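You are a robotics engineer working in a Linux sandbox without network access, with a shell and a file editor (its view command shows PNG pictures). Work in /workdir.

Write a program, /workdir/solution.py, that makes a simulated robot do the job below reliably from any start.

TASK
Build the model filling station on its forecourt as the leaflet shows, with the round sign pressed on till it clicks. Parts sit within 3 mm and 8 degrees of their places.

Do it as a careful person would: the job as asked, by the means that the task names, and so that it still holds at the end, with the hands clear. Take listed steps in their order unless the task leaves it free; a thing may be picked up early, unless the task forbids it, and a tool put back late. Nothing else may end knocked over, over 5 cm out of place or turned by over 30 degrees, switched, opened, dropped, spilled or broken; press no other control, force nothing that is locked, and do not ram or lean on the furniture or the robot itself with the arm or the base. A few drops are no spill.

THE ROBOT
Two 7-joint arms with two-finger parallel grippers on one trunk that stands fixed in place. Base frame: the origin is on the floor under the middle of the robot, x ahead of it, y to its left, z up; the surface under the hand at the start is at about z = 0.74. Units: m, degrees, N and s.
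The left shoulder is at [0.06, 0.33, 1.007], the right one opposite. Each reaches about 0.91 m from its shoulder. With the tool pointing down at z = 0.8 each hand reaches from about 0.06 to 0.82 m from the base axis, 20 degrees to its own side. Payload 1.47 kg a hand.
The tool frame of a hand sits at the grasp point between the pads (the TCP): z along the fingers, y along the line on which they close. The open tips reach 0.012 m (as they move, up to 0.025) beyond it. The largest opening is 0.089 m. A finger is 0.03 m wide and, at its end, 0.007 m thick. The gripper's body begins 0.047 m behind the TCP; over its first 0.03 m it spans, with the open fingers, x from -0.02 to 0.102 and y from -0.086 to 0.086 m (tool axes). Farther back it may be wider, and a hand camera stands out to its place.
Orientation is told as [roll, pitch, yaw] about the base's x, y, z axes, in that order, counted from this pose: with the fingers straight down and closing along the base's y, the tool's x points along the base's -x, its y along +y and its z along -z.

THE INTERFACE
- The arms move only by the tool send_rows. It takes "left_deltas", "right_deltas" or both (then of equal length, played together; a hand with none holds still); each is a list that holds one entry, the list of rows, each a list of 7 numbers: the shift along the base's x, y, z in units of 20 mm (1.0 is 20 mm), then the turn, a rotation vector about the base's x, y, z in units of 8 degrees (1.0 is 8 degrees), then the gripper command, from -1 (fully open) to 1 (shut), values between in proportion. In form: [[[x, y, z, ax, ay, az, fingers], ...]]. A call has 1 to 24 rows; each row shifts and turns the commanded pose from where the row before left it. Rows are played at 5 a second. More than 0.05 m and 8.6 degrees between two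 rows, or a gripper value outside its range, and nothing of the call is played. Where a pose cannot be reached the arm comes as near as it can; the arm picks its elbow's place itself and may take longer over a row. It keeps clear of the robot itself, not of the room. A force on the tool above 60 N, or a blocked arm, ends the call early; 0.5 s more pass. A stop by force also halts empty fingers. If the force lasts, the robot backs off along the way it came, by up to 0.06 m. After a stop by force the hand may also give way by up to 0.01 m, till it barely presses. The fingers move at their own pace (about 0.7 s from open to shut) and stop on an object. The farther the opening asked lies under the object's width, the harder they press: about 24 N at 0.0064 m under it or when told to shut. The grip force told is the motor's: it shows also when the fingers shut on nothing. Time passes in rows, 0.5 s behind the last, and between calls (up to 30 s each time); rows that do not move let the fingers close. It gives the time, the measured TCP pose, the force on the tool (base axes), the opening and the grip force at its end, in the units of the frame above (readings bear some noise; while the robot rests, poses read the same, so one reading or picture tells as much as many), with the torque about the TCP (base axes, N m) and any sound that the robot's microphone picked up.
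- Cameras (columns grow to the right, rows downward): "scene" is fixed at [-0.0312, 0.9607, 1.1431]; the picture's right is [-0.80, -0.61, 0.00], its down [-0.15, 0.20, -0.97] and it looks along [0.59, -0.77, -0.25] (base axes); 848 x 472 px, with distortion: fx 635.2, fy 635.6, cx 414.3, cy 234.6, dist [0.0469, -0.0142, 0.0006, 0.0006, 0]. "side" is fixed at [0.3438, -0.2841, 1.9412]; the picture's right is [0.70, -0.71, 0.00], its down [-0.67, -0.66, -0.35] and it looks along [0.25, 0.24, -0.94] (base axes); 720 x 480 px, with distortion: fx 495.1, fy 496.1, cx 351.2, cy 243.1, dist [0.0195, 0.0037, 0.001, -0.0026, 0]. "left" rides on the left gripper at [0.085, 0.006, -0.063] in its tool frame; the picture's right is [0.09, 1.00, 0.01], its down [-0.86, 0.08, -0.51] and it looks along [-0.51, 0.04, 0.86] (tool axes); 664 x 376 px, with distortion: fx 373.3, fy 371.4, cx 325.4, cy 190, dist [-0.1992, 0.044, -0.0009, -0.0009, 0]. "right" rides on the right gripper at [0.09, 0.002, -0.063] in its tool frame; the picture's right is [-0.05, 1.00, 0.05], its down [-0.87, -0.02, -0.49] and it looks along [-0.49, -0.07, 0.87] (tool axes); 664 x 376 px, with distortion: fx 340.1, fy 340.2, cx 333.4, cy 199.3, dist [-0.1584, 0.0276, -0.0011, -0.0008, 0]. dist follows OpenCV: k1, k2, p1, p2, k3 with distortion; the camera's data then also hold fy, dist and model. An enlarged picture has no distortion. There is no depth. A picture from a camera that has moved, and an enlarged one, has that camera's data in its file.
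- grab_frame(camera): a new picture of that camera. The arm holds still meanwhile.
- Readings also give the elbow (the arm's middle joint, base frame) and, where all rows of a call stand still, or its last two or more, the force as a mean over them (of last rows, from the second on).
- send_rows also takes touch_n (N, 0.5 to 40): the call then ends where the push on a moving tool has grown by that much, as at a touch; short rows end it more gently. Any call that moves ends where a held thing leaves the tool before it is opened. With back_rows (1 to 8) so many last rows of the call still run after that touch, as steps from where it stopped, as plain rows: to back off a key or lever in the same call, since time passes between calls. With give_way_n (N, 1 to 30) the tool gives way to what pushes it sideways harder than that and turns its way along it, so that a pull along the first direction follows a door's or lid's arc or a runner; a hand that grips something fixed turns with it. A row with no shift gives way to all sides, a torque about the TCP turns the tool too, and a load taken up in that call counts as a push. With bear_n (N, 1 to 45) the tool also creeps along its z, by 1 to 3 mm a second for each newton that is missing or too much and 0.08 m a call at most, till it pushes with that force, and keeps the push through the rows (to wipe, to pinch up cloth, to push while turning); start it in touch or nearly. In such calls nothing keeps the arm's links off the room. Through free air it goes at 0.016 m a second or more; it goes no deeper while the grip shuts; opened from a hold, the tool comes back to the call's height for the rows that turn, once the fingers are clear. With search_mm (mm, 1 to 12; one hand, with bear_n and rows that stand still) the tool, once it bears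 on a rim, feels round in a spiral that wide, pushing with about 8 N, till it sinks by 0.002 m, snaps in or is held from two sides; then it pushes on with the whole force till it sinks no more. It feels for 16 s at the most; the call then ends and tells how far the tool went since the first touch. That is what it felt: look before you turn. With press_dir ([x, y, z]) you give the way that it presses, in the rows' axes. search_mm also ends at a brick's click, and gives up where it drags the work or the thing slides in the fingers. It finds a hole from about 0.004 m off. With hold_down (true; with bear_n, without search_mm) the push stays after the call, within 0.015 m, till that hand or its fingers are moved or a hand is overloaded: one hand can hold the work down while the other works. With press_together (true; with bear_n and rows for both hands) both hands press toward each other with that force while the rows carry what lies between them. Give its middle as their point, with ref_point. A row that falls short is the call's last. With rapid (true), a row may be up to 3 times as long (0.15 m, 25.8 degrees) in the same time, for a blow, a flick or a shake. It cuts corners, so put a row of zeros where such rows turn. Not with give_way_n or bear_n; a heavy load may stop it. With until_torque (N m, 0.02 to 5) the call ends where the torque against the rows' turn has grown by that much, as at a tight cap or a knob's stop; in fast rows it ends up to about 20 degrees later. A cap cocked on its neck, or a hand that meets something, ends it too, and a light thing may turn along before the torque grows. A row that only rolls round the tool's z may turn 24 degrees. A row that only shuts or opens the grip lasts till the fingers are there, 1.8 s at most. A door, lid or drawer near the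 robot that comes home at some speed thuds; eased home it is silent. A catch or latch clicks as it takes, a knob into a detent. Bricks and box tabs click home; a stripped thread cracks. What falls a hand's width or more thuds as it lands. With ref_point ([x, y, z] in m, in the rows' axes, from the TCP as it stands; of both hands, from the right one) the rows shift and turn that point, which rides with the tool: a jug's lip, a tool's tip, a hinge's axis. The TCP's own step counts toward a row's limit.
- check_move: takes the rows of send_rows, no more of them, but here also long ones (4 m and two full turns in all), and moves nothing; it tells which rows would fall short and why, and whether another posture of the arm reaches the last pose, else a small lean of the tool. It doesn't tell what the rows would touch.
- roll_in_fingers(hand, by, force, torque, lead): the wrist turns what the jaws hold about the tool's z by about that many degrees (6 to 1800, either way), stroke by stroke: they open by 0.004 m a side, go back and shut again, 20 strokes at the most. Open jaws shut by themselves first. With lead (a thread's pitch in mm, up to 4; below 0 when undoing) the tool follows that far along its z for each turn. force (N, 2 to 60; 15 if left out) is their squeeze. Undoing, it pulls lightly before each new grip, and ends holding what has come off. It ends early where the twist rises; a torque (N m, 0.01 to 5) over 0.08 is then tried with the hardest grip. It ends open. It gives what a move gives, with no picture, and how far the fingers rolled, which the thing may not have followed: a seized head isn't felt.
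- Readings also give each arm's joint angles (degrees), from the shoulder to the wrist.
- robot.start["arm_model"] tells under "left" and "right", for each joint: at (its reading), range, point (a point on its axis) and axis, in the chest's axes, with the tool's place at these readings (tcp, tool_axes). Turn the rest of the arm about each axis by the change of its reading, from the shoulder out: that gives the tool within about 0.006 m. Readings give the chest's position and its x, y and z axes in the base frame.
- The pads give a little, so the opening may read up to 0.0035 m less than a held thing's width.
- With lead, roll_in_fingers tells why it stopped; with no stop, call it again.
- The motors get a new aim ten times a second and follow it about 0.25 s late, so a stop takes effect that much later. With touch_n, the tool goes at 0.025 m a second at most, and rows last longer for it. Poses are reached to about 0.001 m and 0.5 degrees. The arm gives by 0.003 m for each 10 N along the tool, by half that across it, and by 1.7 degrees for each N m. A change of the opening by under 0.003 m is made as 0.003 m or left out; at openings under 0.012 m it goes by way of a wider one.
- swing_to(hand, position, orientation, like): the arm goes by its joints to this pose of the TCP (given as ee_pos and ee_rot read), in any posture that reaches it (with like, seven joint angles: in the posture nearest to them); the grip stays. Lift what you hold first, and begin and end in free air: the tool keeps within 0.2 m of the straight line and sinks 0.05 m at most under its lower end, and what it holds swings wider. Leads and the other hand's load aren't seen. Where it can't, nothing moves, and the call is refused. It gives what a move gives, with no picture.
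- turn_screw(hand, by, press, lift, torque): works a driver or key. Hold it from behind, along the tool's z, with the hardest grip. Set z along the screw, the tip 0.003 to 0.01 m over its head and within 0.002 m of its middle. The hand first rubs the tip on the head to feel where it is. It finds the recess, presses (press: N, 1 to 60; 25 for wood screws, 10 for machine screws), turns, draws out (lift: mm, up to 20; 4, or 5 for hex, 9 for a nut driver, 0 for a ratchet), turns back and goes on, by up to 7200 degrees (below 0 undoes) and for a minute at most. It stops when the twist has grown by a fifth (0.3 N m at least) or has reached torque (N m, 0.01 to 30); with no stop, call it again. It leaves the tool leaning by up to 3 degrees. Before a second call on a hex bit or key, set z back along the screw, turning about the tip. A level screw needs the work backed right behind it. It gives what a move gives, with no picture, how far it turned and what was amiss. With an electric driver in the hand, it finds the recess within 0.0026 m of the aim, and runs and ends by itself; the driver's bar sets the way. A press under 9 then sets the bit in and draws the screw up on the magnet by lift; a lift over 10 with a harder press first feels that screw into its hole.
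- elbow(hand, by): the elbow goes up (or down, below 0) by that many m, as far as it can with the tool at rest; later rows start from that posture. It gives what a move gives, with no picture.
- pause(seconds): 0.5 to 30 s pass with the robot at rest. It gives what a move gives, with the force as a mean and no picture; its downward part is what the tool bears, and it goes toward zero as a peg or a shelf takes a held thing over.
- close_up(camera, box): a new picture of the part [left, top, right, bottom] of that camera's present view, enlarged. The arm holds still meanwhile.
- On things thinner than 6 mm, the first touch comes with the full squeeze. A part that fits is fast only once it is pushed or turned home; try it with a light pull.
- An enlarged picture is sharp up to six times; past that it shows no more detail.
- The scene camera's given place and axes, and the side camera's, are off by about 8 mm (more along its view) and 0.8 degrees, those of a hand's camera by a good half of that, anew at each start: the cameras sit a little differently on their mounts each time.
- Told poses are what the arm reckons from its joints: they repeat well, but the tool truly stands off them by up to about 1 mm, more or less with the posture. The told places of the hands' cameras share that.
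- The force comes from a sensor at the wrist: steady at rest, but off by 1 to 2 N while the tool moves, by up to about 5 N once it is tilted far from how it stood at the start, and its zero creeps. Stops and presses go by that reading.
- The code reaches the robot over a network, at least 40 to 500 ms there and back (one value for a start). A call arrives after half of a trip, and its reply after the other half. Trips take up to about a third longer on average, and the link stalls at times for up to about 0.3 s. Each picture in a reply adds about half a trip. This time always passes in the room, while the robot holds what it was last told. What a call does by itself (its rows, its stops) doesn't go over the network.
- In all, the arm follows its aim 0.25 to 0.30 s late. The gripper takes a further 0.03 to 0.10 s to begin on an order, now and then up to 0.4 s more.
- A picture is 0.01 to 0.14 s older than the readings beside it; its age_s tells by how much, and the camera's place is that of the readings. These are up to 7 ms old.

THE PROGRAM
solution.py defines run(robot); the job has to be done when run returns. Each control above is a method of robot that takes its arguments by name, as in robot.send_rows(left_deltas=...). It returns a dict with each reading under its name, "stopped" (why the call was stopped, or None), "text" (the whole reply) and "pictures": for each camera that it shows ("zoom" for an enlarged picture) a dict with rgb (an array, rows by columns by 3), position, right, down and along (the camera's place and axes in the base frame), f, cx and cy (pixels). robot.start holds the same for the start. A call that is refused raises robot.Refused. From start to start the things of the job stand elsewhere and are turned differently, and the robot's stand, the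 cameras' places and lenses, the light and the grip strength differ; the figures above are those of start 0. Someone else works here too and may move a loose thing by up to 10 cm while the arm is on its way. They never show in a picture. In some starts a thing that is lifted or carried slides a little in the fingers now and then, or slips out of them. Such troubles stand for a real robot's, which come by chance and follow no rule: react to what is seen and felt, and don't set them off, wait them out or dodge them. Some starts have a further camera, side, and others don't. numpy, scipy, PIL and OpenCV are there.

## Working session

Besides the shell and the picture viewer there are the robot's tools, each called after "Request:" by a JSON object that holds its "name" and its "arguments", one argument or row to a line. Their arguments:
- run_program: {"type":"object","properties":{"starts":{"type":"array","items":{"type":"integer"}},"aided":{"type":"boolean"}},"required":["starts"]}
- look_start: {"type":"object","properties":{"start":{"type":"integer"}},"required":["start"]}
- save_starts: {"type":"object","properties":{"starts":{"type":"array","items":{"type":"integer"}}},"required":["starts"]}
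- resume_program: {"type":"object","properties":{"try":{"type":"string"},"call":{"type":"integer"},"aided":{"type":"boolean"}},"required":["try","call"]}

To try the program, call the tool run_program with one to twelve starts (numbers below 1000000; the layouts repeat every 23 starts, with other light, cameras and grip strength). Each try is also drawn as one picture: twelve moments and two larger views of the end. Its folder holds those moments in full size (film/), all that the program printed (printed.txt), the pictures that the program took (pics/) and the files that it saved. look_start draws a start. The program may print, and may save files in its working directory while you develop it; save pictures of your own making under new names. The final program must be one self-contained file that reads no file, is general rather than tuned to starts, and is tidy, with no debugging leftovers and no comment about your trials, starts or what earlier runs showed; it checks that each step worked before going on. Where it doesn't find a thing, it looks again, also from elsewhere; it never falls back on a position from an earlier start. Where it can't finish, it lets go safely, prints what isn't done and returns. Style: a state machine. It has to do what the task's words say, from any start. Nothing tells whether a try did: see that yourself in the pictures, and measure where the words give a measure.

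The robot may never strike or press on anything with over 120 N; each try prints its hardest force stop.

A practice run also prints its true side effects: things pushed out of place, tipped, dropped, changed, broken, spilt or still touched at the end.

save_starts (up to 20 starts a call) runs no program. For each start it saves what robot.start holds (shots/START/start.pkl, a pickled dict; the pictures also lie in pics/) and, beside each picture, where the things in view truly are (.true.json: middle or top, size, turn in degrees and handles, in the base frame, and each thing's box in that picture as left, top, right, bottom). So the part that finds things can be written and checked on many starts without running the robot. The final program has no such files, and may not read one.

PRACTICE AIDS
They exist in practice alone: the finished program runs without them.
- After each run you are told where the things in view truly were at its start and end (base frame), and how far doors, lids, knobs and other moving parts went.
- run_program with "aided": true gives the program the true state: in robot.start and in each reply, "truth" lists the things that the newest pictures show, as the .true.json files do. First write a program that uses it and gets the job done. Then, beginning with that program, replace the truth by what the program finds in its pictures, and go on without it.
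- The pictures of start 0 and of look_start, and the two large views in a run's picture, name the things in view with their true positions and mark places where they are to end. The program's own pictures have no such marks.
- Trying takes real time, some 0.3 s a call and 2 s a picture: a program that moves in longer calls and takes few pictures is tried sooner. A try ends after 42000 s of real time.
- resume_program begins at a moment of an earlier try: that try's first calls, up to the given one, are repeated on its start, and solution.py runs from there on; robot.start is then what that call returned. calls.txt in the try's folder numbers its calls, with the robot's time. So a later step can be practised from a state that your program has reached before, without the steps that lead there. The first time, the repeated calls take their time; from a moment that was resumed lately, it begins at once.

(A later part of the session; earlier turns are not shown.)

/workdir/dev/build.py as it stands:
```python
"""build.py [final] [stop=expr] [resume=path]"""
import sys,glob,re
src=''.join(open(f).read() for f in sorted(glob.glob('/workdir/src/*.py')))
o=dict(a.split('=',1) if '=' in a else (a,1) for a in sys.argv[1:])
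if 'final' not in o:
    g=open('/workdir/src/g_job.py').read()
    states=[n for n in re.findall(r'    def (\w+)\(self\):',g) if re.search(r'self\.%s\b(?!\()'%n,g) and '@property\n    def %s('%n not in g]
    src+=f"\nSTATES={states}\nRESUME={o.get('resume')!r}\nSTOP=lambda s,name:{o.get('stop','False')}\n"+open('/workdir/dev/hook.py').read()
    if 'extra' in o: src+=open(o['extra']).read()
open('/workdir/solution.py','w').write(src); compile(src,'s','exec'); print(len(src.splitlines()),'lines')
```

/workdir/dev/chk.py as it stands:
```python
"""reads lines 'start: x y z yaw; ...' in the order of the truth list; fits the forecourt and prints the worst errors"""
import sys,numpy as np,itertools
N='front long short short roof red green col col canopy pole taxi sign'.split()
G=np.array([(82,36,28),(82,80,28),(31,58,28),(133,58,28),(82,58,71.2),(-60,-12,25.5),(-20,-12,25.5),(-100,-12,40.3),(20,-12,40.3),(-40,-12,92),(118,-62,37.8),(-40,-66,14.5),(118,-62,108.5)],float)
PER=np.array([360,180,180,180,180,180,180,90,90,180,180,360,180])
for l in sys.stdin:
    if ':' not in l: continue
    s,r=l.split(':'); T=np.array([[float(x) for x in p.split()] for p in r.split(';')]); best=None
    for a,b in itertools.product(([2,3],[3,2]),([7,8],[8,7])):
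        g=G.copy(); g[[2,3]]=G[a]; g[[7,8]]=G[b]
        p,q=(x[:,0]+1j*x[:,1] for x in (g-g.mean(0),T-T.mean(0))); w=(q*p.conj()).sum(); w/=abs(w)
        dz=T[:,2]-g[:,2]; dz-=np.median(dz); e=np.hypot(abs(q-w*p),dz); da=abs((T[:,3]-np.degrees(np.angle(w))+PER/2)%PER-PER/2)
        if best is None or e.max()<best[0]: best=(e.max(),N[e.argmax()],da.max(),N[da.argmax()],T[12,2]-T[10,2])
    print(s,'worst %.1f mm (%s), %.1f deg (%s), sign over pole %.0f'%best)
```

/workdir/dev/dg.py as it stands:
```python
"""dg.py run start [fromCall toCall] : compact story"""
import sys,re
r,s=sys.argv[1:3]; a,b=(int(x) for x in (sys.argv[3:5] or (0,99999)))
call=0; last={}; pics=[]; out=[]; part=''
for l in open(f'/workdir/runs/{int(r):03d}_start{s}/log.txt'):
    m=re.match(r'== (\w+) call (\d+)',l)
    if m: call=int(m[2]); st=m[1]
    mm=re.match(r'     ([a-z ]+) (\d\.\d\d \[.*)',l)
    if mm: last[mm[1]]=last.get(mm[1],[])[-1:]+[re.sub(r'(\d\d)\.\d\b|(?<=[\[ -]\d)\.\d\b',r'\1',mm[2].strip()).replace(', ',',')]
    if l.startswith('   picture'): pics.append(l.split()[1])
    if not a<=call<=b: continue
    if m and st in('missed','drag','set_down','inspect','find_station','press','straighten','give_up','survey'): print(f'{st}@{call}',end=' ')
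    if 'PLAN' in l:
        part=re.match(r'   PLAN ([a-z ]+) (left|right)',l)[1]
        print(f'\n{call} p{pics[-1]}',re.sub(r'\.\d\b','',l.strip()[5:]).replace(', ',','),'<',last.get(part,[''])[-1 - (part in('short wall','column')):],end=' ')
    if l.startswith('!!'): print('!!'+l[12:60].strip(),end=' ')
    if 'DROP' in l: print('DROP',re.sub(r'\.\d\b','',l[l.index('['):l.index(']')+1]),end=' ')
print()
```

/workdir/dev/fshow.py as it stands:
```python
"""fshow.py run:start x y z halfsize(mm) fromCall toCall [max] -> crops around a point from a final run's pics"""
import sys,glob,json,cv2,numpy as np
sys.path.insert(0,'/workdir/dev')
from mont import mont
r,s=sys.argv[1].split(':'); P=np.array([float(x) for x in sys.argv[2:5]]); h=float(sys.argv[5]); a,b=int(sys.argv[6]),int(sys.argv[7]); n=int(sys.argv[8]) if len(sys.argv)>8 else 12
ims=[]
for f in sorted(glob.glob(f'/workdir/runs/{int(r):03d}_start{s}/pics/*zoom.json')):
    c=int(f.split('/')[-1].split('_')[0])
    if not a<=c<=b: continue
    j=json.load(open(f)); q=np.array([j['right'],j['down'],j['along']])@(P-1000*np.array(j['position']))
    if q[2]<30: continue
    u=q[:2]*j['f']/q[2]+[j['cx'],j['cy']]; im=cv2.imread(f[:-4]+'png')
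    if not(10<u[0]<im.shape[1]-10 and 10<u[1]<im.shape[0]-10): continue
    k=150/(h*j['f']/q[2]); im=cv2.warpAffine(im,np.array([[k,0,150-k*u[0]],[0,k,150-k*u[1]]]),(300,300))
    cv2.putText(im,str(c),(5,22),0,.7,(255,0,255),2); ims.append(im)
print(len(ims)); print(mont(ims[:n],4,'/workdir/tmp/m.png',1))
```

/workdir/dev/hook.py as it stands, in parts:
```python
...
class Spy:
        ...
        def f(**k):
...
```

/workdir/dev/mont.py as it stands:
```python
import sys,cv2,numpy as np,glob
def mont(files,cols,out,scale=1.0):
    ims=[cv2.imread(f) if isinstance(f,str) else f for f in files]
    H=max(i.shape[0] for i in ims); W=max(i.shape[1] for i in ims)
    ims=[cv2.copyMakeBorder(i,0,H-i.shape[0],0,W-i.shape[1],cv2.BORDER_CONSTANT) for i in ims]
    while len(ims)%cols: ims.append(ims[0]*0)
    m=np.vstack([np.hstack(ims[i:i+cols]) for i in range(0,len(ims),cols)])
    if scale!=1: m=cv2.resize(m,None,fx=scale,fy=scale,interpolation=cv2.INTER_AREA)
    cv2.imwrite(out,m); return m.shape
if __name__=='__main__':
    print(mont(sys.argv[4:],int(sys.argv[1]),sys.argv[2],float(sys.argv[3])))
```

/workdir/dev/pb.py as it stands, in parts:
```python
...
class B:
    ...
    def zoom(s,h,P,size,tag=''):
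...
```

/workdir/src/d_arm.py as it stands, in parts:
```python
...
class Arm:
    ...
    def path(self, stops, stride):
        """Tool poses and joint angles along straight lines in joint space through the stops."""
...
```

```bash
cd /workdir && python3 dev/dg.py 61 1055 | cut -c1-220; grep -h "'touch_n': 6" runs/0[3-6]*/log.txt | wc -l; grep "'touch_n': 6.*force on" runs/0[3-6]*/log.txt | cut -c6-140; export OMP_NUM_THREADS=1; python3 - <<'E'
import glob,sys,cv2
sys.path.insert(0,'dev')
from mont import mont
R='runs/060_start1055'
ps=sorted(int(f.split('/')[-1][:3]) for f in glob.glob(R+'/pics/*zoom.json')); L=[l.split() for l in open(R+'/calls.txt')]; cs=[int(l[0]) for l in L if l[3]=='close_up']
print([(l[0],l[1],l[3][:2]) for l in L[205:245]])
sel=[p for p,c in zip(ps,cs) if 222<=c<=242]; print(sel)
mont([cv2.resize(cv2.imread(f'{R}/pics/{p}_zoom.png'),(560,330)) for p in sel],2,'tmp/m.png',1)
E
```

```text
survey@49 
77 p28 short wall left w8 tilt 0/0 [-0,0,78] [180,0,0] < ['0.67 [673,451,741] [-0,0,104]', '0.65 [661,530,741] [-0,-0,98]'] 
115 p36 short wall left w8 tilt 0/0 [0,0,67] [180,0,0] < ['0.65 [661,530,741] [-0,-0,98]', '0.81 [672,451,741] [0,-0,103]'] 
153 p44 long wall left w8 tilt 20/20 [-9,-0,64] [180,-20,0] < ['0.75 [735,497,741] [-0,0,98]'] 
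194 p52 shop front left w8 tilt 10/10 [10,0,65] [180,-10,180] < ['0.83 [632,480,741] [-0,0,98]'] !!stopped in row 3 (left hand): the held thing lef survey@232 drag@257 
262 p68 shop front right w76 tilt 0/90 [11,16,38] [90,0,0] STAGE < ['1.01 [570,90,760] [89,0,100]'] 
1685
046_start1024/log.txt:   #636 t1216.8 send_rows r 4 {'touch_n': 6} F [0.1, -0.5, 2.0] w 20.1 stopped in row 4 (right hand): the force o
046_start1024/log.txt:   #645 t1232.4 send_rows r 4 {'touch_n': 6} F [0.3, -1.0, 1.9] w 20.1 stopped in row 4 (right hand): the force o
046_start1024/log.txt:   #654 t1247.6 send_rows r 4 {'touch_n': 6} F [0.0, -1.0, 1.5] w 20.1 stopped in row 4 (right hand): the force o
046_start1024/log.txt:   #663 t1262.7 send_rows r 4 {'touch_n': 6} F [1.0, -0.9, 2.1] w 20.1 stopped in row 4 (right hand): the force o
049_start1028/log.txt:   #191 t379.9 send_rows l 4 {'touch_n': 6} F [-0.1, -0.3, 0.6] w 9.6 stopped in row 4 (left hand): the force on 
054_start2402/log.txt:   #193 t424.3 send_rows l 4 {'touch_n': 6} F [0.4, 0.3, 2.1] w 34.8 stopped in row 4 (left hand): the force on t
[('206', '381.1', 'sw'), ('207', '381.2', 'cl'), ('208', '382.2', 'se'), ('209', '386.1', 'se'), ('210', '387.0', 'se'), ('211', '388.0', 'se'), ('212', '389.9', 'se'), ('213', '391.6', 'se'), ('214', '393.4', 'sw'), ('215', '395.1', 'sw'), ('216', '396.9', 'sw'), ('217', '398.7', 'sw'), ('218', '400.5', 'sw'), ('219', '402.6', 'se'), ('220', '403.5', 'se'), ('221', '403.6', 'cl'), ('222', '406.5', 'sw'), ('223', '408.1', 'sw'), ('224', '408.2', 'cl'), ('225', '411.6', 'sw'), ('226', '413.1', 'sw'), ('227', '414.8', 'se'), ('228', '415.9', 'sw'), ('229', '418.1', 'se'), ('230', '418.2', 'cl'), ('231', '421.4', 'sw'), ('232', '423.3', 'sw'), ('233', '423.4', 'cl'), ('234', '425.7', 'se'), ('235', '427.9',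 'se'), ('236', '428.8', 'se'), ('237', '429.6', 'se'), ('238', '430.5', 'se'), ('239', '431.4', 'se'), ('240', '433.6', 'se'), ('241', '436.9', 'se'), ('242', '438.3', 'se'), ('243', '440.3', 'se'), ('244', '441.4', 'se'), ('245', '444.4', 'se')]
[259, 266, 269]
```

View /workdir/tmp/m.png

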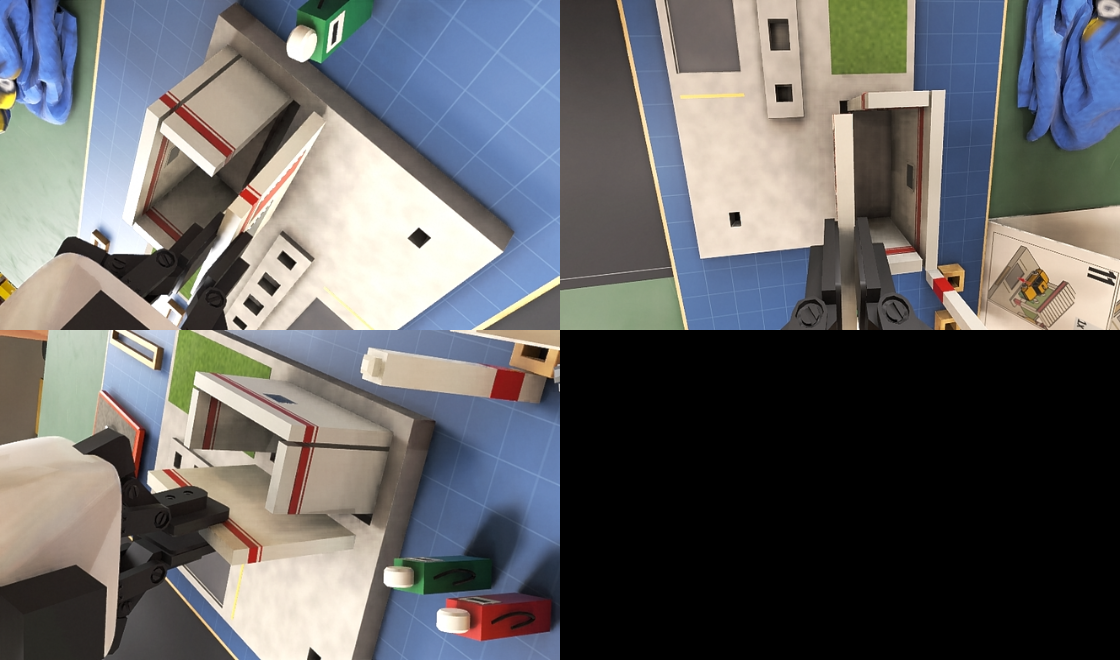

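```bash
cd /workdir && python3 dev/build.py final && diff solution.py tmp/final_060.py; rm -rf tmp/src_062; cp -r src tmp/src_062
```

```text
2326 lines
933a934
>         self.force = np.array(reply[self.side + "_force"])
```

Request:
{"name": "run_program", "arguments": {
  "starts": [1058,1059,1060,1061,1062]
}}

```text
start 1058: the program ran to its end; ended at 1464 s after 814 calls; force stops 0; side effects: none; picture: runs/062_start1058/film.png
truly, at the start (base frame, m): shop front middle [0.762, 0.267, 0.786], turned 94.0 degrees; long shop wall middle [0.657, 0.26, 0.786], turned -86.0 degrees; short shop wall middle [0.706, 0.304, 0.786], turned -176.0 degrees; short shop wall middle [0.726, 0.23, 0.786], turned -177.0 degrees; shop roof middle [0.545, 0.312, 0.757], turned 87.0 degrees; red fuel pump middle [0.668, -0.205, 0.777], turned 118.0 degrees; green fuel pump middle [0.674, -0.259, 0.777], turned -28.0 degrees; canopy column middle [0.785, -0.204, 0.798], turned 94.0 degrees; canopy column middle [0.781, -0.237, 0.798], turned 16.0 degrees; station canopy middle [0.605, -0.296, 0.754], turned 138.0 degrees; sign pole middle [0.81, -0.296, 0.798], turned 96.0 degrees; model taxi middle [0.406, 0.304, 0.756], turned -155.0 degrees; round sign middle [0.622, -0.224, 0.754], turned -103.0 degrees
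truly, at the end (base frame, m): shop front middle [0.668, -0.085, 0.792], turned -86.0 degrees; long shop wall middle [0.712, -0.081, 0.792], turned 94.0 degrees; short shop wall middle [0.693, -0.134, 0.792], turned -86.0 degrees; short shop wall middle [0.685, -0.032, 0.792], turned 94.0 degrees; shop roof middle [0.69, -0.083, 0.835], turned 94.0 degrees; red fuel pump middle [0.609, 0.054, 0.789], turned 94.0 degrees; green fuel pump middle [0.612, 0.014, 0.789], turned 94.0 degrees; canopy column middle [0.615, -0.027, 0.804], turned -176.0 degrees; canopy column middle [0.607, 0.094, 0.804], turned 4.0 degrees; station canopy middle [0.611, 0.034, 0.856], turned 94.0 degrees; sign pole middle [0.572, -0.128, 0.802], turned 94.0 degrees; model taxi middle [0.557, 0.03, 0.778], turned -86.0 degrees; round sign middle [0.572, -0.128, 0.872], turned 93.0 degrees
bring: stopped (left hand): the held thing left the tool; the commanded pose is now the measured one
bring: stopped (left hand): the held thing left the tool; the commanded pose is now the measured one
The filling station is built.

start 1059: the program ran to its end; ended at 2287 s after 969 calls; force stops 0; side effects: none; picture: runs/062_start1059/film.png
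truly, at the start (base frame, m): shop front middle [0.776, 0.312, 0.795], turned -82.0 degrees; long shop wall middle [0.672, 0.297, 0.795], turned -82.0 degrees; short shop wall middle [0.74, 0.332, 0.795], turned 178.0 degrees; short shop wall middle [0.701, 0.269, 0.795], turned -178.0 degrees; shop roof middle [0.495, 0.005, 0.761], turned 82.0 degrees; red fuel pump middle [0.734, -0.154, 0.787], turned 33.0 degrees; green fuel pump middle [0.747, -0.217, 0.787], turned -78.0 degrees; canopy column middle [0.844, -0.185, 0.808], turned -101.0 degrees; canopy column middle [0.842, -0.212, 0.808], turned -82.0 degrees; station canopy middle [0.588, -0.219, 0.763], turned 125.0 degrees; sign pole middle [0.833, -0.252, 0.807], turned -97.0 degrees; model taxi middle [0.545, 0.316, 0.774], turned -3.0 degrees; round sign middle [0.725, -0.269, 0.764], turned -92.0 degrees; plaster forecourt middle [0.661, 0.03, 0.767], turned -82.0 degrees
truly, at the end (base frame, m): shop front middle [0.708, -0.046, 0.801], turned -82.0 degrees; long shop wall middle [0.752, -0.04, 0.801], turned -82.0 degrees; short shop wall middle [0.723, 0.007, 0.801], turned 98.0 degrees; short shop wall middle [0.738, -0.094, 0.801], turned 98.0 degrees; shop roof middle [0.73, -0.043, 0.845], turned 98.0 degrees; red fuel pump middle [0.64, 0.087, 0.799], turned 99.0 degrees; green fuel pump middle [0.646, 0.048, 0.799], turned 99.0 degrees; canopy column middle [0.845, -0.185, 0.808], turned -101.0 degrees; canopy column middle [0.843, -0.211, 0.808], turned -83.0 degrees; station canopy middle [0.589, -0.219, 0.763], turned 125.0 degrees; sign pole middle [0.834, -0.252, 0.807], turned -97.0 degrees; model taxi middle [0.545, 0.315, 0.774], turned -2.0 degrees; round sign middle [0.725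, -0.269, 0.764], turned -92.0 degrees
choose: the column is not to be seen
take: the hand met something on its way to the column
choose: the left hand fell short
take: the hand met something on its way to the column
take: the hand met something on its way to the column
choose: the column is not to be seen
Not done: column, column, canopy, pole, sign, taxi, click of the sign

start 1060: the program ran to its end; ended at 1360 s after 735 calls; force stops 0; side effects: none; picture: runs/062_start1060/film.png
truly, at the start (base frame, m): shop front middle [0.843, 0.241, 0.789], turned 82.0 degrees; long shop wall middle [0.739, 0.256, 0.789], turned 82.0 degrees; short shop wall middle [0.796, 0.288, 0.789], turned 172.0 degrees; short shop wall middle [0.759, 0.209, 0.789], turned 162.0 degrees; shop roof middle [0.664, 0.282, 0.76], turned 89.0 degrees; red fuel pump middle [0.647, -0.265, 0.78], turned 63.0 degrees; green fuel pump middle [0.663, -0.235, 0.78], turned -177.0 degrees; canopy column middle [0.768, -0.196, 0.801], turned -117.0 degrees; canopy column middle [0.733, -0.281, 0.801], turned 92.0 degrees; station canopy middle [0.466, -0.241, 0.755], turned -153.0 degrees; sign pole middle [0.73, -0.333, 0.801], turned 93.0 degrees; model taxi middle [0.58, 0.331, 0.768], turned 44.0 degrees; round sign middle [0.61, -0.299, 0.757], turned -158.0 degrees
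truly, at the end (base frame, m): shop front middle [0.675, -0.085, 0.795], turned -98.0 degrees; long shop wall middle [0.719, -0.091, 0.795], turned -98.0 degrees; short shop wall middle [0.705, -0.037, 0.795], turned 82.0 degrees; short shop wall middle [0.69, -0.138, 0.795], turned 82.0 degrees; shop roof middle [0.697, -0.088, 0.838], turned -98.0 degrees; red fuel pump middle [0.647, 0.063, 0.792], turned -98.0 degrees; green fuel pump middle [0.642, 0.022, 0.792], turned -98.0 degrees; canopy column middle [0.653, 0.102, 0.807], turned -98.0 degrees; canopy column middle [0.636, -0.017, 0.807], turned -98.0 degrees; station canopy middle [0.645, 0.042, 0.859], turned 82.0 degrees; sign pole middle [0.573, -0.107, 0.805], turned -98.0 degrees; model taxi middle [0.592, 0.05, 0.782], turned -98.0 degrees; round sign middle [0.573, -0.107, 0.876], turned 83.0 degrees
The filling station is built.

start 1061: the program ran to its end; ended at 1083 s after 614 calls; force stops 0; side effects: none; picture: runs/062_start1061/film.png
truly, at the start (base frame, m): shop front middle [0.779, 0.364, 0.788], turned -85.0 degrees; long shop wall middle [0.674, 0.355, 0.788], turned -85.0 degrees; short shop wall middle [0.7, 0.398, 0.788], turned 177.0 degrees; short shop wall middle [0.705, 0.307, 0.788], turned 174.0 degrees; shop roof middle [0.611, 0.343, 0.759], turned -98.0 degrees; red fuel pump middle [0.721, -0.193, 0.779], turned -86.0 degrees; green fuel pump middle [0.7, -0.094, 0.779], turned -99.0 degrees; canopy column middle [0.792, -0.121, 0.8], turned -16.0 degrees; canopy column middle [0.797, -0.147, 0.8], turned 97.0 degrees; station canopy middle [0.631, -0.252, 0.756], turned -52.0 degrees; sign pole middle [0.83, -0.194, 0.8], turned 106.0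 degrees; model taxi middle [0.475, 0.333, 0.762], turned 51.0 degrees; round sign middle [0.661, -0.126, 0.756], turned 2.0 degrees
truly, at the end (base frame, m): shop front middle [0.691, 0.01, 0.794], turned -85.0 degrees; long shop wall middle [0.736, 0.015, 0.794], turned -85.0 degrees; short shop wall middle [0.71, 0.063, 0.794], turned -84.0 degrees; short shop wall middle [0.719, -0.038, 0.794], turned -84.0 degrees; shop roof middle [0.714, 0.013, 0.837], turned -85.0 degrees; red fuel pump middle [0.631, 0.148, 0.791], turned -85.0 degrees; green fuel pump middle [0.634, 0.108, 0.791], turned -85.0 degrees; canopy column middle [0.627, 0.188, 0.806], turned -85.0 degrees; canopy column middle [0.638, 0.068, 0.806], turned -175.0 degrees; station canopy middle [0.633, 0.128, 0.858], turned -85.0 degrees; sign pole middle [0.597, -0.034, 0.804], turned 96.0 degrees; model taxi middle [0.579, 0.122, 0.78], turned -85.0 degrees; round sign middle [0.597, -0.034, 0.874], turned 99.0 degrees
The filling station is built.

start 1062: the program ran to its end; ended at 1206 s after 668 calls; force stops 0; side effects: none; picture: runs/062_start1062/film.png
truly, at the start (base frame, m): shop front middle [0.588, -0.257, 0.779], turned -103.0 degrees; long shop wall middle [0.486, -0.233, 0.779], turned -103.0 degrees; short shop wall middle [0.554, -0.286, 0.779], turned 5.0 degrees; short shop wall middle [0.567, -0.196, 0.779], turned -24.0 degrees; shop roof middle [0.681, -0.366, 0.751], turned 79.0 degrees; red fuel pump middle [0.686, 0.245, 0.771], turned -105.0 degrees; green fuel pump middle [0.684, 0.206, 0.771], turned -163.0 degrees; canopy column middle [0.624, 0.227, 0.792], turned -14.0 degrees; canopy column middle [0.596, 0.26, 0.792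], turned -166.0 degrees; station canopy middle [0.843, 0.277, 0.747], turned 11.0 degrees; sign pole middle [0.642, 0.327, 0.791], turned -101.0 degrees; model taxi middle [0.849, -0.268, 0.75], turned 53.0 degrees; round sign middle [0.685, 0.3, 0.748], turned -80.0 degrees; club t-shirt middle [0.4, 0.021, 0.77], its own corners (two of the hem, then the upper outer ends) [[0.424, 0.099, 0.735], [0.423, 0.017, 0.735], [0.301, 0.025, 0.736], [0.479, 0.064, 0.738]], the middle of its top edge [0.328, -0.058, 0.735], 17% lying open; model filling station leaflet middle [0.501, 0.407, 0.866], turned 77.0 degrees; blue project board middle [0.667, -0.007, 0.743], turned 77.0 degrees
truly, at the end (base frame, m): shop front middle [0.68, 0.075, 0.785], turned 77.0 degrees; long shop wall middle [0.637, 0.085, 0.785], turned 77.0 degrees; short shop wall middle [0.669, 0.13, 0.785], turned -103.0 degrees; short shop wall middle [0.646, 0.03, 0.785], turned 77.0 degrees; shop roof middle [0.659, 0.08, 0.829], turned 77.0 degrees; red fuel pump middle [0.694, -0.075, 0.783], turned -103.0 degrees; green fuel pump middle [0.704, -0.036, 0.783], turned 77.0 degrees; canopy column middle [0.686, -0.114, 0.798], turned -13.0 degrees; canopy column middle [0.713, 0.003, 0.798], turned 77.0 degrees; station canopy middle [0.699, -0.055, 0.849], turned 77.0 degrees; sign pole middle [0.784, 0.087, 0.795], turned -104.0 degrees; model taxi middle [0.753, -0.067, 0.772], turned 77.0 degrees; round sign middle [0.784, 0.087, 0.866], turned 78.0 degrees; model filling station leaflet middle [0.501, 0.407, 0.866], turned 77.0 degrees
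The filling station is built.
```

```bash
cd /workdir && python3 dev/chk.py <<'E'
1058: 668 -85 792 -86;712 -81 792 94;693 -134 792 -86;685 -32 792 94;690 -83 835 94;609 54 789 94;612 14 789 94;615 -27 804 -176;607 94 804 4;611 34 856 94;572 -128 802 94;557 30 778 -86;572 -128 872 93
1060: 675 -85 795 -98;719 -91 795 -98;705 -37 795 82;690 -138 795 82;697 -88 838 -98;647 63 792 -98;642 22 792 -98;653 102 807 -98;636 -17 807 -98;645 42 859 82;573 -107 805 -98;592 50 782 -98;573 -107 876 83
1061: 691 10 794 -85;736 15 794 -85;710 63 794 -84;719 -38 794 -84;714 13 837 -85;631 148 791 -85;634 108 791 -85;627 188 806 -85;638 68 806 -175;633 128 858 -85;597 -34 804 96;579 122 780 -85;597 -34 874 99
1062: 680 75 785 77;637 85 785 77;669 130 785 -103;646 30 785 77;659 80 829 77;694 -75 783 -103;704 -36 783 77;686 -114 798 -13;713 3 798 77;699 -55 849 77;784 87 795 -104;753 -67 772 77;784 87 866 78
E
python3 dev/fshow.py 62:1059 843 -198 805 100 380 900 16
```

```text
1058 worst 0.8 mm (col), 1.1 deg (sign), sign over pole 70
1060 worst 1.0 mm (red), 1.0 deg (sign), sign over pole 71
1061 worst 1.2 mm (short), 3.7 deg (sign), sign over pole 70
1062 worst 1.4 mm (short), 1.1 deg (sign), sign over pole 71
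65
(1200, 1200, 3)
```

View /workdir/tmp/m.png

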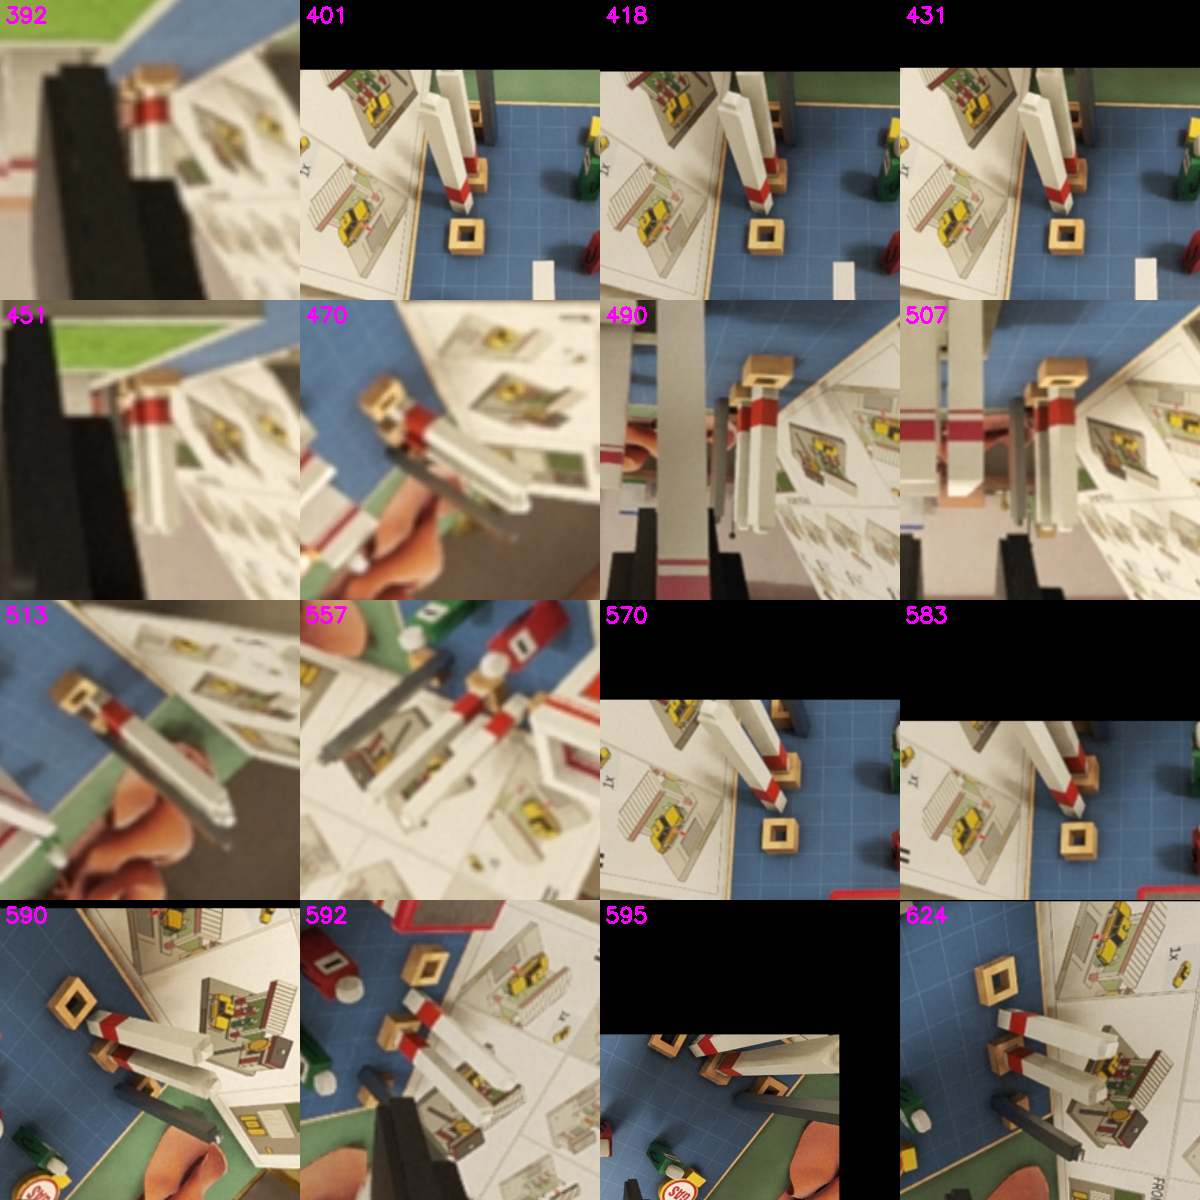

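```bash
cd /workdir && python3 dev/build.py "stop=name=='choose'" && python3 - <<'E'
import glob
R='/workdir/runs/062_start1059'
ps=iter(sorted(int(f.split('/')[-1].split('_')[0]) for f in glob.glob(R+'/pics/*zoom.json')))
o='';t=0
for l in [l.split() for l in open(R+'/calls.txt')]:
    if float(l[1])-t>9: o+=' | '
    t=float(l[1]); o+=f'P{next(ps)}' if l[3]=='close_up' else 'r' if l[3]=='send_rows' else ''
print(o)
E
```

```text
2452 lines
rrP13P16P23P26P29P31P36rP43rP48P54P58rP63rP70P72 | P75P77P81P83P85P89P95P97P100P102P104P106 | P112P114P118 | rP123rrrrrrP132P135rrrrrrrrrrrrP150P151P156P158P160rP165rrrrrrrP176P178rrrrrrrrrrrrP193P195rrrrrrrrrrrrP209P211rrrrrrrrrrrrrrP233P236rrrrrrP247P249P251rP258rrrrrrrrP270P273rrrrrrrrrrrrP287P288P293P295P297rrP302rrrrrrP310P313rrrrrrrrrrrrP327P329rrrrrrrrrrrrP343P345rrrrrrrrrrrrrrP365P369rrrrrrrrrP382P384P386rrP392rrrrrrP401P404rrrrrrrrrrrrP418P420rrrrrrrrrP431P433rrrrrrrrrrrrP451P454rrrrrrrrrrP468P470P472rrP478rrrrrrrrrP490P493rrrrrrrrrrrrP507P508rP513P515P517 | rP521rrrrrP530P533rrrrrrrrrrrrrP548P549P553P555P557rP560rrrrrrP570P573rrrrrrrrP583P584P588P590P592rP595rrrrrrrP605P608rrrrrrrrrP619P620P624P627P630rP635rrrrrrP647P650rrrrrrrrrrrrP663P664rP669P672P675rP680P682P684P687 | rP691P693P695P698 | rP703P705P707P709 | rP715P717P719P722 | P727P730P733P736P738P740P742P745P747P749P754P756P759P761P764P766 | P769P771P774 | rP778P780P782P784 | rP788rrrP797P800P803P806P811P814P816 | P820P822P824 | rP831P835P837rrrrrP848P850P853P855P857P859P861P863P865P867P872P874P876P878P880P882 | P887P889P892 | rrP898rP901P903P906 | rP909rrrP916P918P921P923P929P931P934 | P936P938P940 | rrP945rrrP952P954P957P960P966P968P970 | P972P974P976 | rP980P985P988P990 | P995P997P1000P1003P1005P1007P1009P1011P1013P1016P1021P1023P1025P1027P1029P1032 | 
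```

Request:
{"name": "run_program", "arguments": {
  "starts": [1059],
  "aided": true
}}

```text
start 1059: the program ran to its end; ended at 165 s after 85 calls; force stops 0; side effects: none; picture: runs/063_start1059/film.png
truly, at the start (base frame, m): shop front middle [0.776, 0.312, 0.795], turned -82.0 degrees; long shop wall middle [0.672, 0.297, 0.795], turned -82.0 degrees; short shop wall middle [0.74, 0.332, 0.795], turned 178.0 degrees; short shop wall middle [0.701, 0.269, 0.795], turned -178.0 degrees; shop roof middle [0.495, 0.005, 0.761], turned 82.0 degrees; red fuel pump middle [0.734, -0.154, 0.787], turned 33.0 degrees; green fuel pump middle [0.747, -0.217, 0.787], turned -78.0 degrees; canopy column middle [0.844, -0.185, 0.808], turned -101.0 degrees; canopy column middle [0.842, -0.212, 0.808], turned -82.0 degrees; station canopy middle [0.588, -0.219, 0.763], turned 125.0 degrees; sign pole middle [0.833, -0.252, 0.807], turned -97.0 degrees; model taxi middle [0.545, 0.316, 0.774], turned -3.0 degrees; round sign middle [0.725, -0.269, 0.764], turned -92.0 degrees; plaster forecourt middle [0.661, 0.03, 0.767], turned -82.0 degrees
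truly, at the end (base frame, m): shop front middle [0.776, 0.312, 0.795], turned -82.0 degrees; long shop wall middle [0.672, 0.297, 0.795], turned -82.0 degrees; short shop wall middle [0.74, 0.332, 0.795], turned 178.0 degrees; short shop wall middle [0.701, 0.269, 0.795], turned -178.0 degrees; shop roof middle [0.495, 0.005, 0.761], turned 82.0 degrees; red fuel pump middle [0.734, -0.154, 0.787], turned 33.0 degrees; green fuel pump middle [0.747, -0.217, 0.787], turned -78.0 degrees; canopy column middle [0.844, -0.185, 0.808], turned -101.0 degrees; canopy column middle [0.842, -0.212, 0.808], turned -82.0 degrees; station canopy middle [0.588, -0.219, 0.763], turned 125.0 degrees; sign pole middle [0.833, -0.252, 0.807], turned -97.0 degrees; model taxi middle [0.545, 0.316, 0.774], turned -3.0 degrees; round sign middle [0.725, -0.269, 0.764], turned -92.0 degrees; plaster forecourt middle [0.661, 0.03, 0.767], turned -82.0 degrees; blue project board middle [0.69, 0.034, 0.759], turned -82.0 degrees; model filling station leaflet middle [0.997, -0.29, 0.882], turned -82.0 degrees
Not done: short wall, short wall, long wall, shop front, roof, red pump, green pump, column, column, canopy, pole, sign, taxi, click of the sign
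goals shop fr 708,-46,801; long wa 751,-40,801; short w 722,8,801; short w 737,-93,801; roof 729,-43,844; red pum 640,88,798; green p 646,48,798; column 634,127,813; column 651,8,813; canopy 643,68,865; pole 616,-96,811; taxi 589,60,789; sign 616,-96,881; F [660.2, 30.0, 772.8]
robot 164 s real 267 s calls 85 pics 26 MB 718
```

```bash
cd /workdir && ls && grep -A13 review runs/063_start1059/log.txt | head -80; tail -30 runs/063_start1059/log.txt; wc -l src/*
```

```text
dev
pics
runs
shots
solution.py
src
start0
tmp
   review 79s missing [] 
     roof 0.97 [495.2, 3.9, 750.6] [-6.1, 0.8, 82.2] 
     canopy 0.89 [587.5, -219.2, 756.7] [0.0, 0.0, 125.2] 
     sign 0.75 [750.8, -269.8, 764.3] [92.4, -0.6, -91.9] 
     shop front 0.75 [775.9, 311.8, 757.0] [0.0, 0.3, -81.6] 
     taxi 0.74 [545.0, 315.7, 757.8] [0.2, 0.0, -2.6] 
     red pump 0.70 [733.2, -153.9, 757.6] [0.4, -0.1, 33.5] 
     long wall 0.68 [672.1, 296.6, 756.7] [0.2, -0.1, 98.3] 
     pole 0.67 [832.4, -252.1, 757.2] [0.1, 0.1, 81.2] 
     short wall 0.63 [700.1, 268.8, 756.4] [0.5, 0.2, 91.3] 
     green pump 0.62 [746.6, -216.8, 757.2] [-0.0, 0.2, 102.5] 
     short wall 0.60 [739.6, 332.9, 756.4] [0.1, -0.4, 88.2] 
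     column 0.44 [843.7, -185.5, 757.4] [0.0, -0.0, -9.3] 
     column 0.36 [841.0, -212.1, 757.3] [-0.2, 0.0, 7.0]
   #73 t146.1 swing_to r 0  dj 2 dp 0.9 w 88.7  
   #74 t148.6 swing_to r 0  dj 0 dp 1.7 w 88.7  
   picture 20 right
   #76 t152.1 swing_to r 0  dj 1 dp 0.7 w 88.7  
   picture 21 right
   #78 t155.8 swing_to r 0  dj 3 dp 1.0 w 88.7  
   picture 22 right
   #80 t158.1 swing_to r 0  dj 3 dp 0.6 w 88.7  
   picture 23 right
   #82 t161.6 swing_to r 0  dj 1 dp 0.5 w 88.7  
   picture 24 right
   #84 t164.2 swing_to r 0  dj 0 dp 0.2 w 88.7  
   picture 25 right
   review 79s missing [] 
     roof 0.97 [495.2, 3.9, 750.6] [-6.1, 0.8, 82.2] 
     canopy 0.89 [587.5, -219.2, 756.7] [0.0, 0.0, 125.2] 
     sign 0.75 [750.8, -269.8, 764.3] [92.4, -0.6, -91.9] 
     shop front 0.75 [775.9, 311.8, 757.0] [0.0, 0.3, -81.6] 
     taxi 0.74 [545.0, 315.7, 757.8] [0.2, 0.0, -2.6] 
     red pump 0.70 [733.2, -153.9, 757.6] [0.4, -0.1, 33.5] 
     long wall 0.68 [672.1, 296.6, 756.7] [0.2, -0.1, 98.3] 
     pole 0.67 [832.4, -252.1, 757.2] [0.1, 0.1, 81.2] 
     short wall 0.63 [700.1, 268.8, 756.4] [0.5, 0.2, 91.3] 
     green pump 0.62 [746.6, -216.8, 757.2] [-0.0, 0.2, 102.5] 
     short wall 0.60 [739.6, 332.9, 756.4] [0.1, -0.4, 88.2] 
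     column 0.44 [843.7, -185.5, 757.4] [0.0, -0.0, -9.3] 
     column 0.36 [841.0, -212.1, 757.3] [-0.2, 0.0, 7.0]
   offsets [0.2, -0.2, -0.1]
   cal ['[-3.7, -1.6, -1.9] [-0.3, 0.1, -0.1]', '[0.2, 2.5, 0.6] [0.6, 0.4, 0.8]'] [660.2, 30.0, 772.8] [0.0, 0.0, -81.8] leaflet [364.1, 192.4, -24.0] [0.0, 0.0, -0.3]
== choose call 85 real 267
   195 src/a_geometry.py
   360 src/b_shapes.py
   303 src/c_vision.py
   303 src/d_arm.py
   331 src/e_scene.py
   295 src/f_plan.py
   539 src/g_job.py
  2326 total
```

```bash
cd /workdir && python3 dev/build.py final && cp solution.py tmp/solution_final_062.py && cat tmp/t2.py && cat dev/fin.py && cat dev/st.py
```

```text
2326 lines
exec(open('/workdir/dev/st.py').read()); exec(open('/workdir/dev/tr.py').read()); exec(open('/workdir/dev/fin.py').read())
V,S,tr,calls,start=load2('057_start1043'); _,B=restore('/workdir/runs/057_start1043/st/81.pkl',planner=False); sc=B.scene
FOCAL={x['side']:x['f'] for x in S}; print(FOCAL,[a.gains for a in B.arms])
sh=SH['roof']; T=[t for t in sc.loose if t.shape is sh][0]
vs=fviews('056_start1043',B,64,100); print([v.n for v in vs])
print(sighted(sh,T.place,vs,sc.obstacles(T)).score)
ZONE=1; trace(sh,T,sc,vs,sc.obstacles(T),[Z])
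vs=fviews('056_start1043',B,100,420,30)
print([(v.n,v.arm.side[0],round(float(likeness(sh,T.place[None],[v],sc.obstacles(T))[0]),2)) for v in vs if sightings(sh,T.place,[v],sc.obstacles(T))])
def fviews(run,B,a,b,width=89):
    """views of a final run between calls a and b, with the calibration of Builder B"""
    import json; out=[]
    for f in sorted(glob.glob(f'/workdir/runs/{run}/pics/*zoom.json'),key=lambda f:int(f.split('/')[-1].split('_')[0])):
        c=int(f.split('/')[-1].split('_')[0])
        if not a<=c<=b: continue
        j=json.load(open(f)); j['rgb']=cv2.imread(f[:-4]+'png')[...,::-1].copy()
        arm=min(B.arms,key=lambda m:abs(FOCAL[m.side]-j['f']))
        ns=types.SimpleNamespace(offset=arm.offset,correction=arm.correction,side=arm.side,gains=arm.gains,tool=pose(arm.offset)@camera_pose(j)@inv(arm.told_mount),width=width)
        v=View(j,ns,(j['position'][2]*1000-770)/-j['along'][2]); v.n=c; out.append(v)
    return out
"""state(run,start,call) -> name, Builder (offline)"""
import sys,os,glob,re,time
sys.path.insert(0,'/workdir/dev')
exec(open('/workdir/dev/simscene.py').read())
_h=open('/workdir/dev/hook.py').read()
exec(_h[_h.index('def unflat'):_h.index('for _n in STATES')])
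def state(run,start,call): return restore(f'/workdir/runs/{run:03d}_start{start}/st/{call}.pkl')
```

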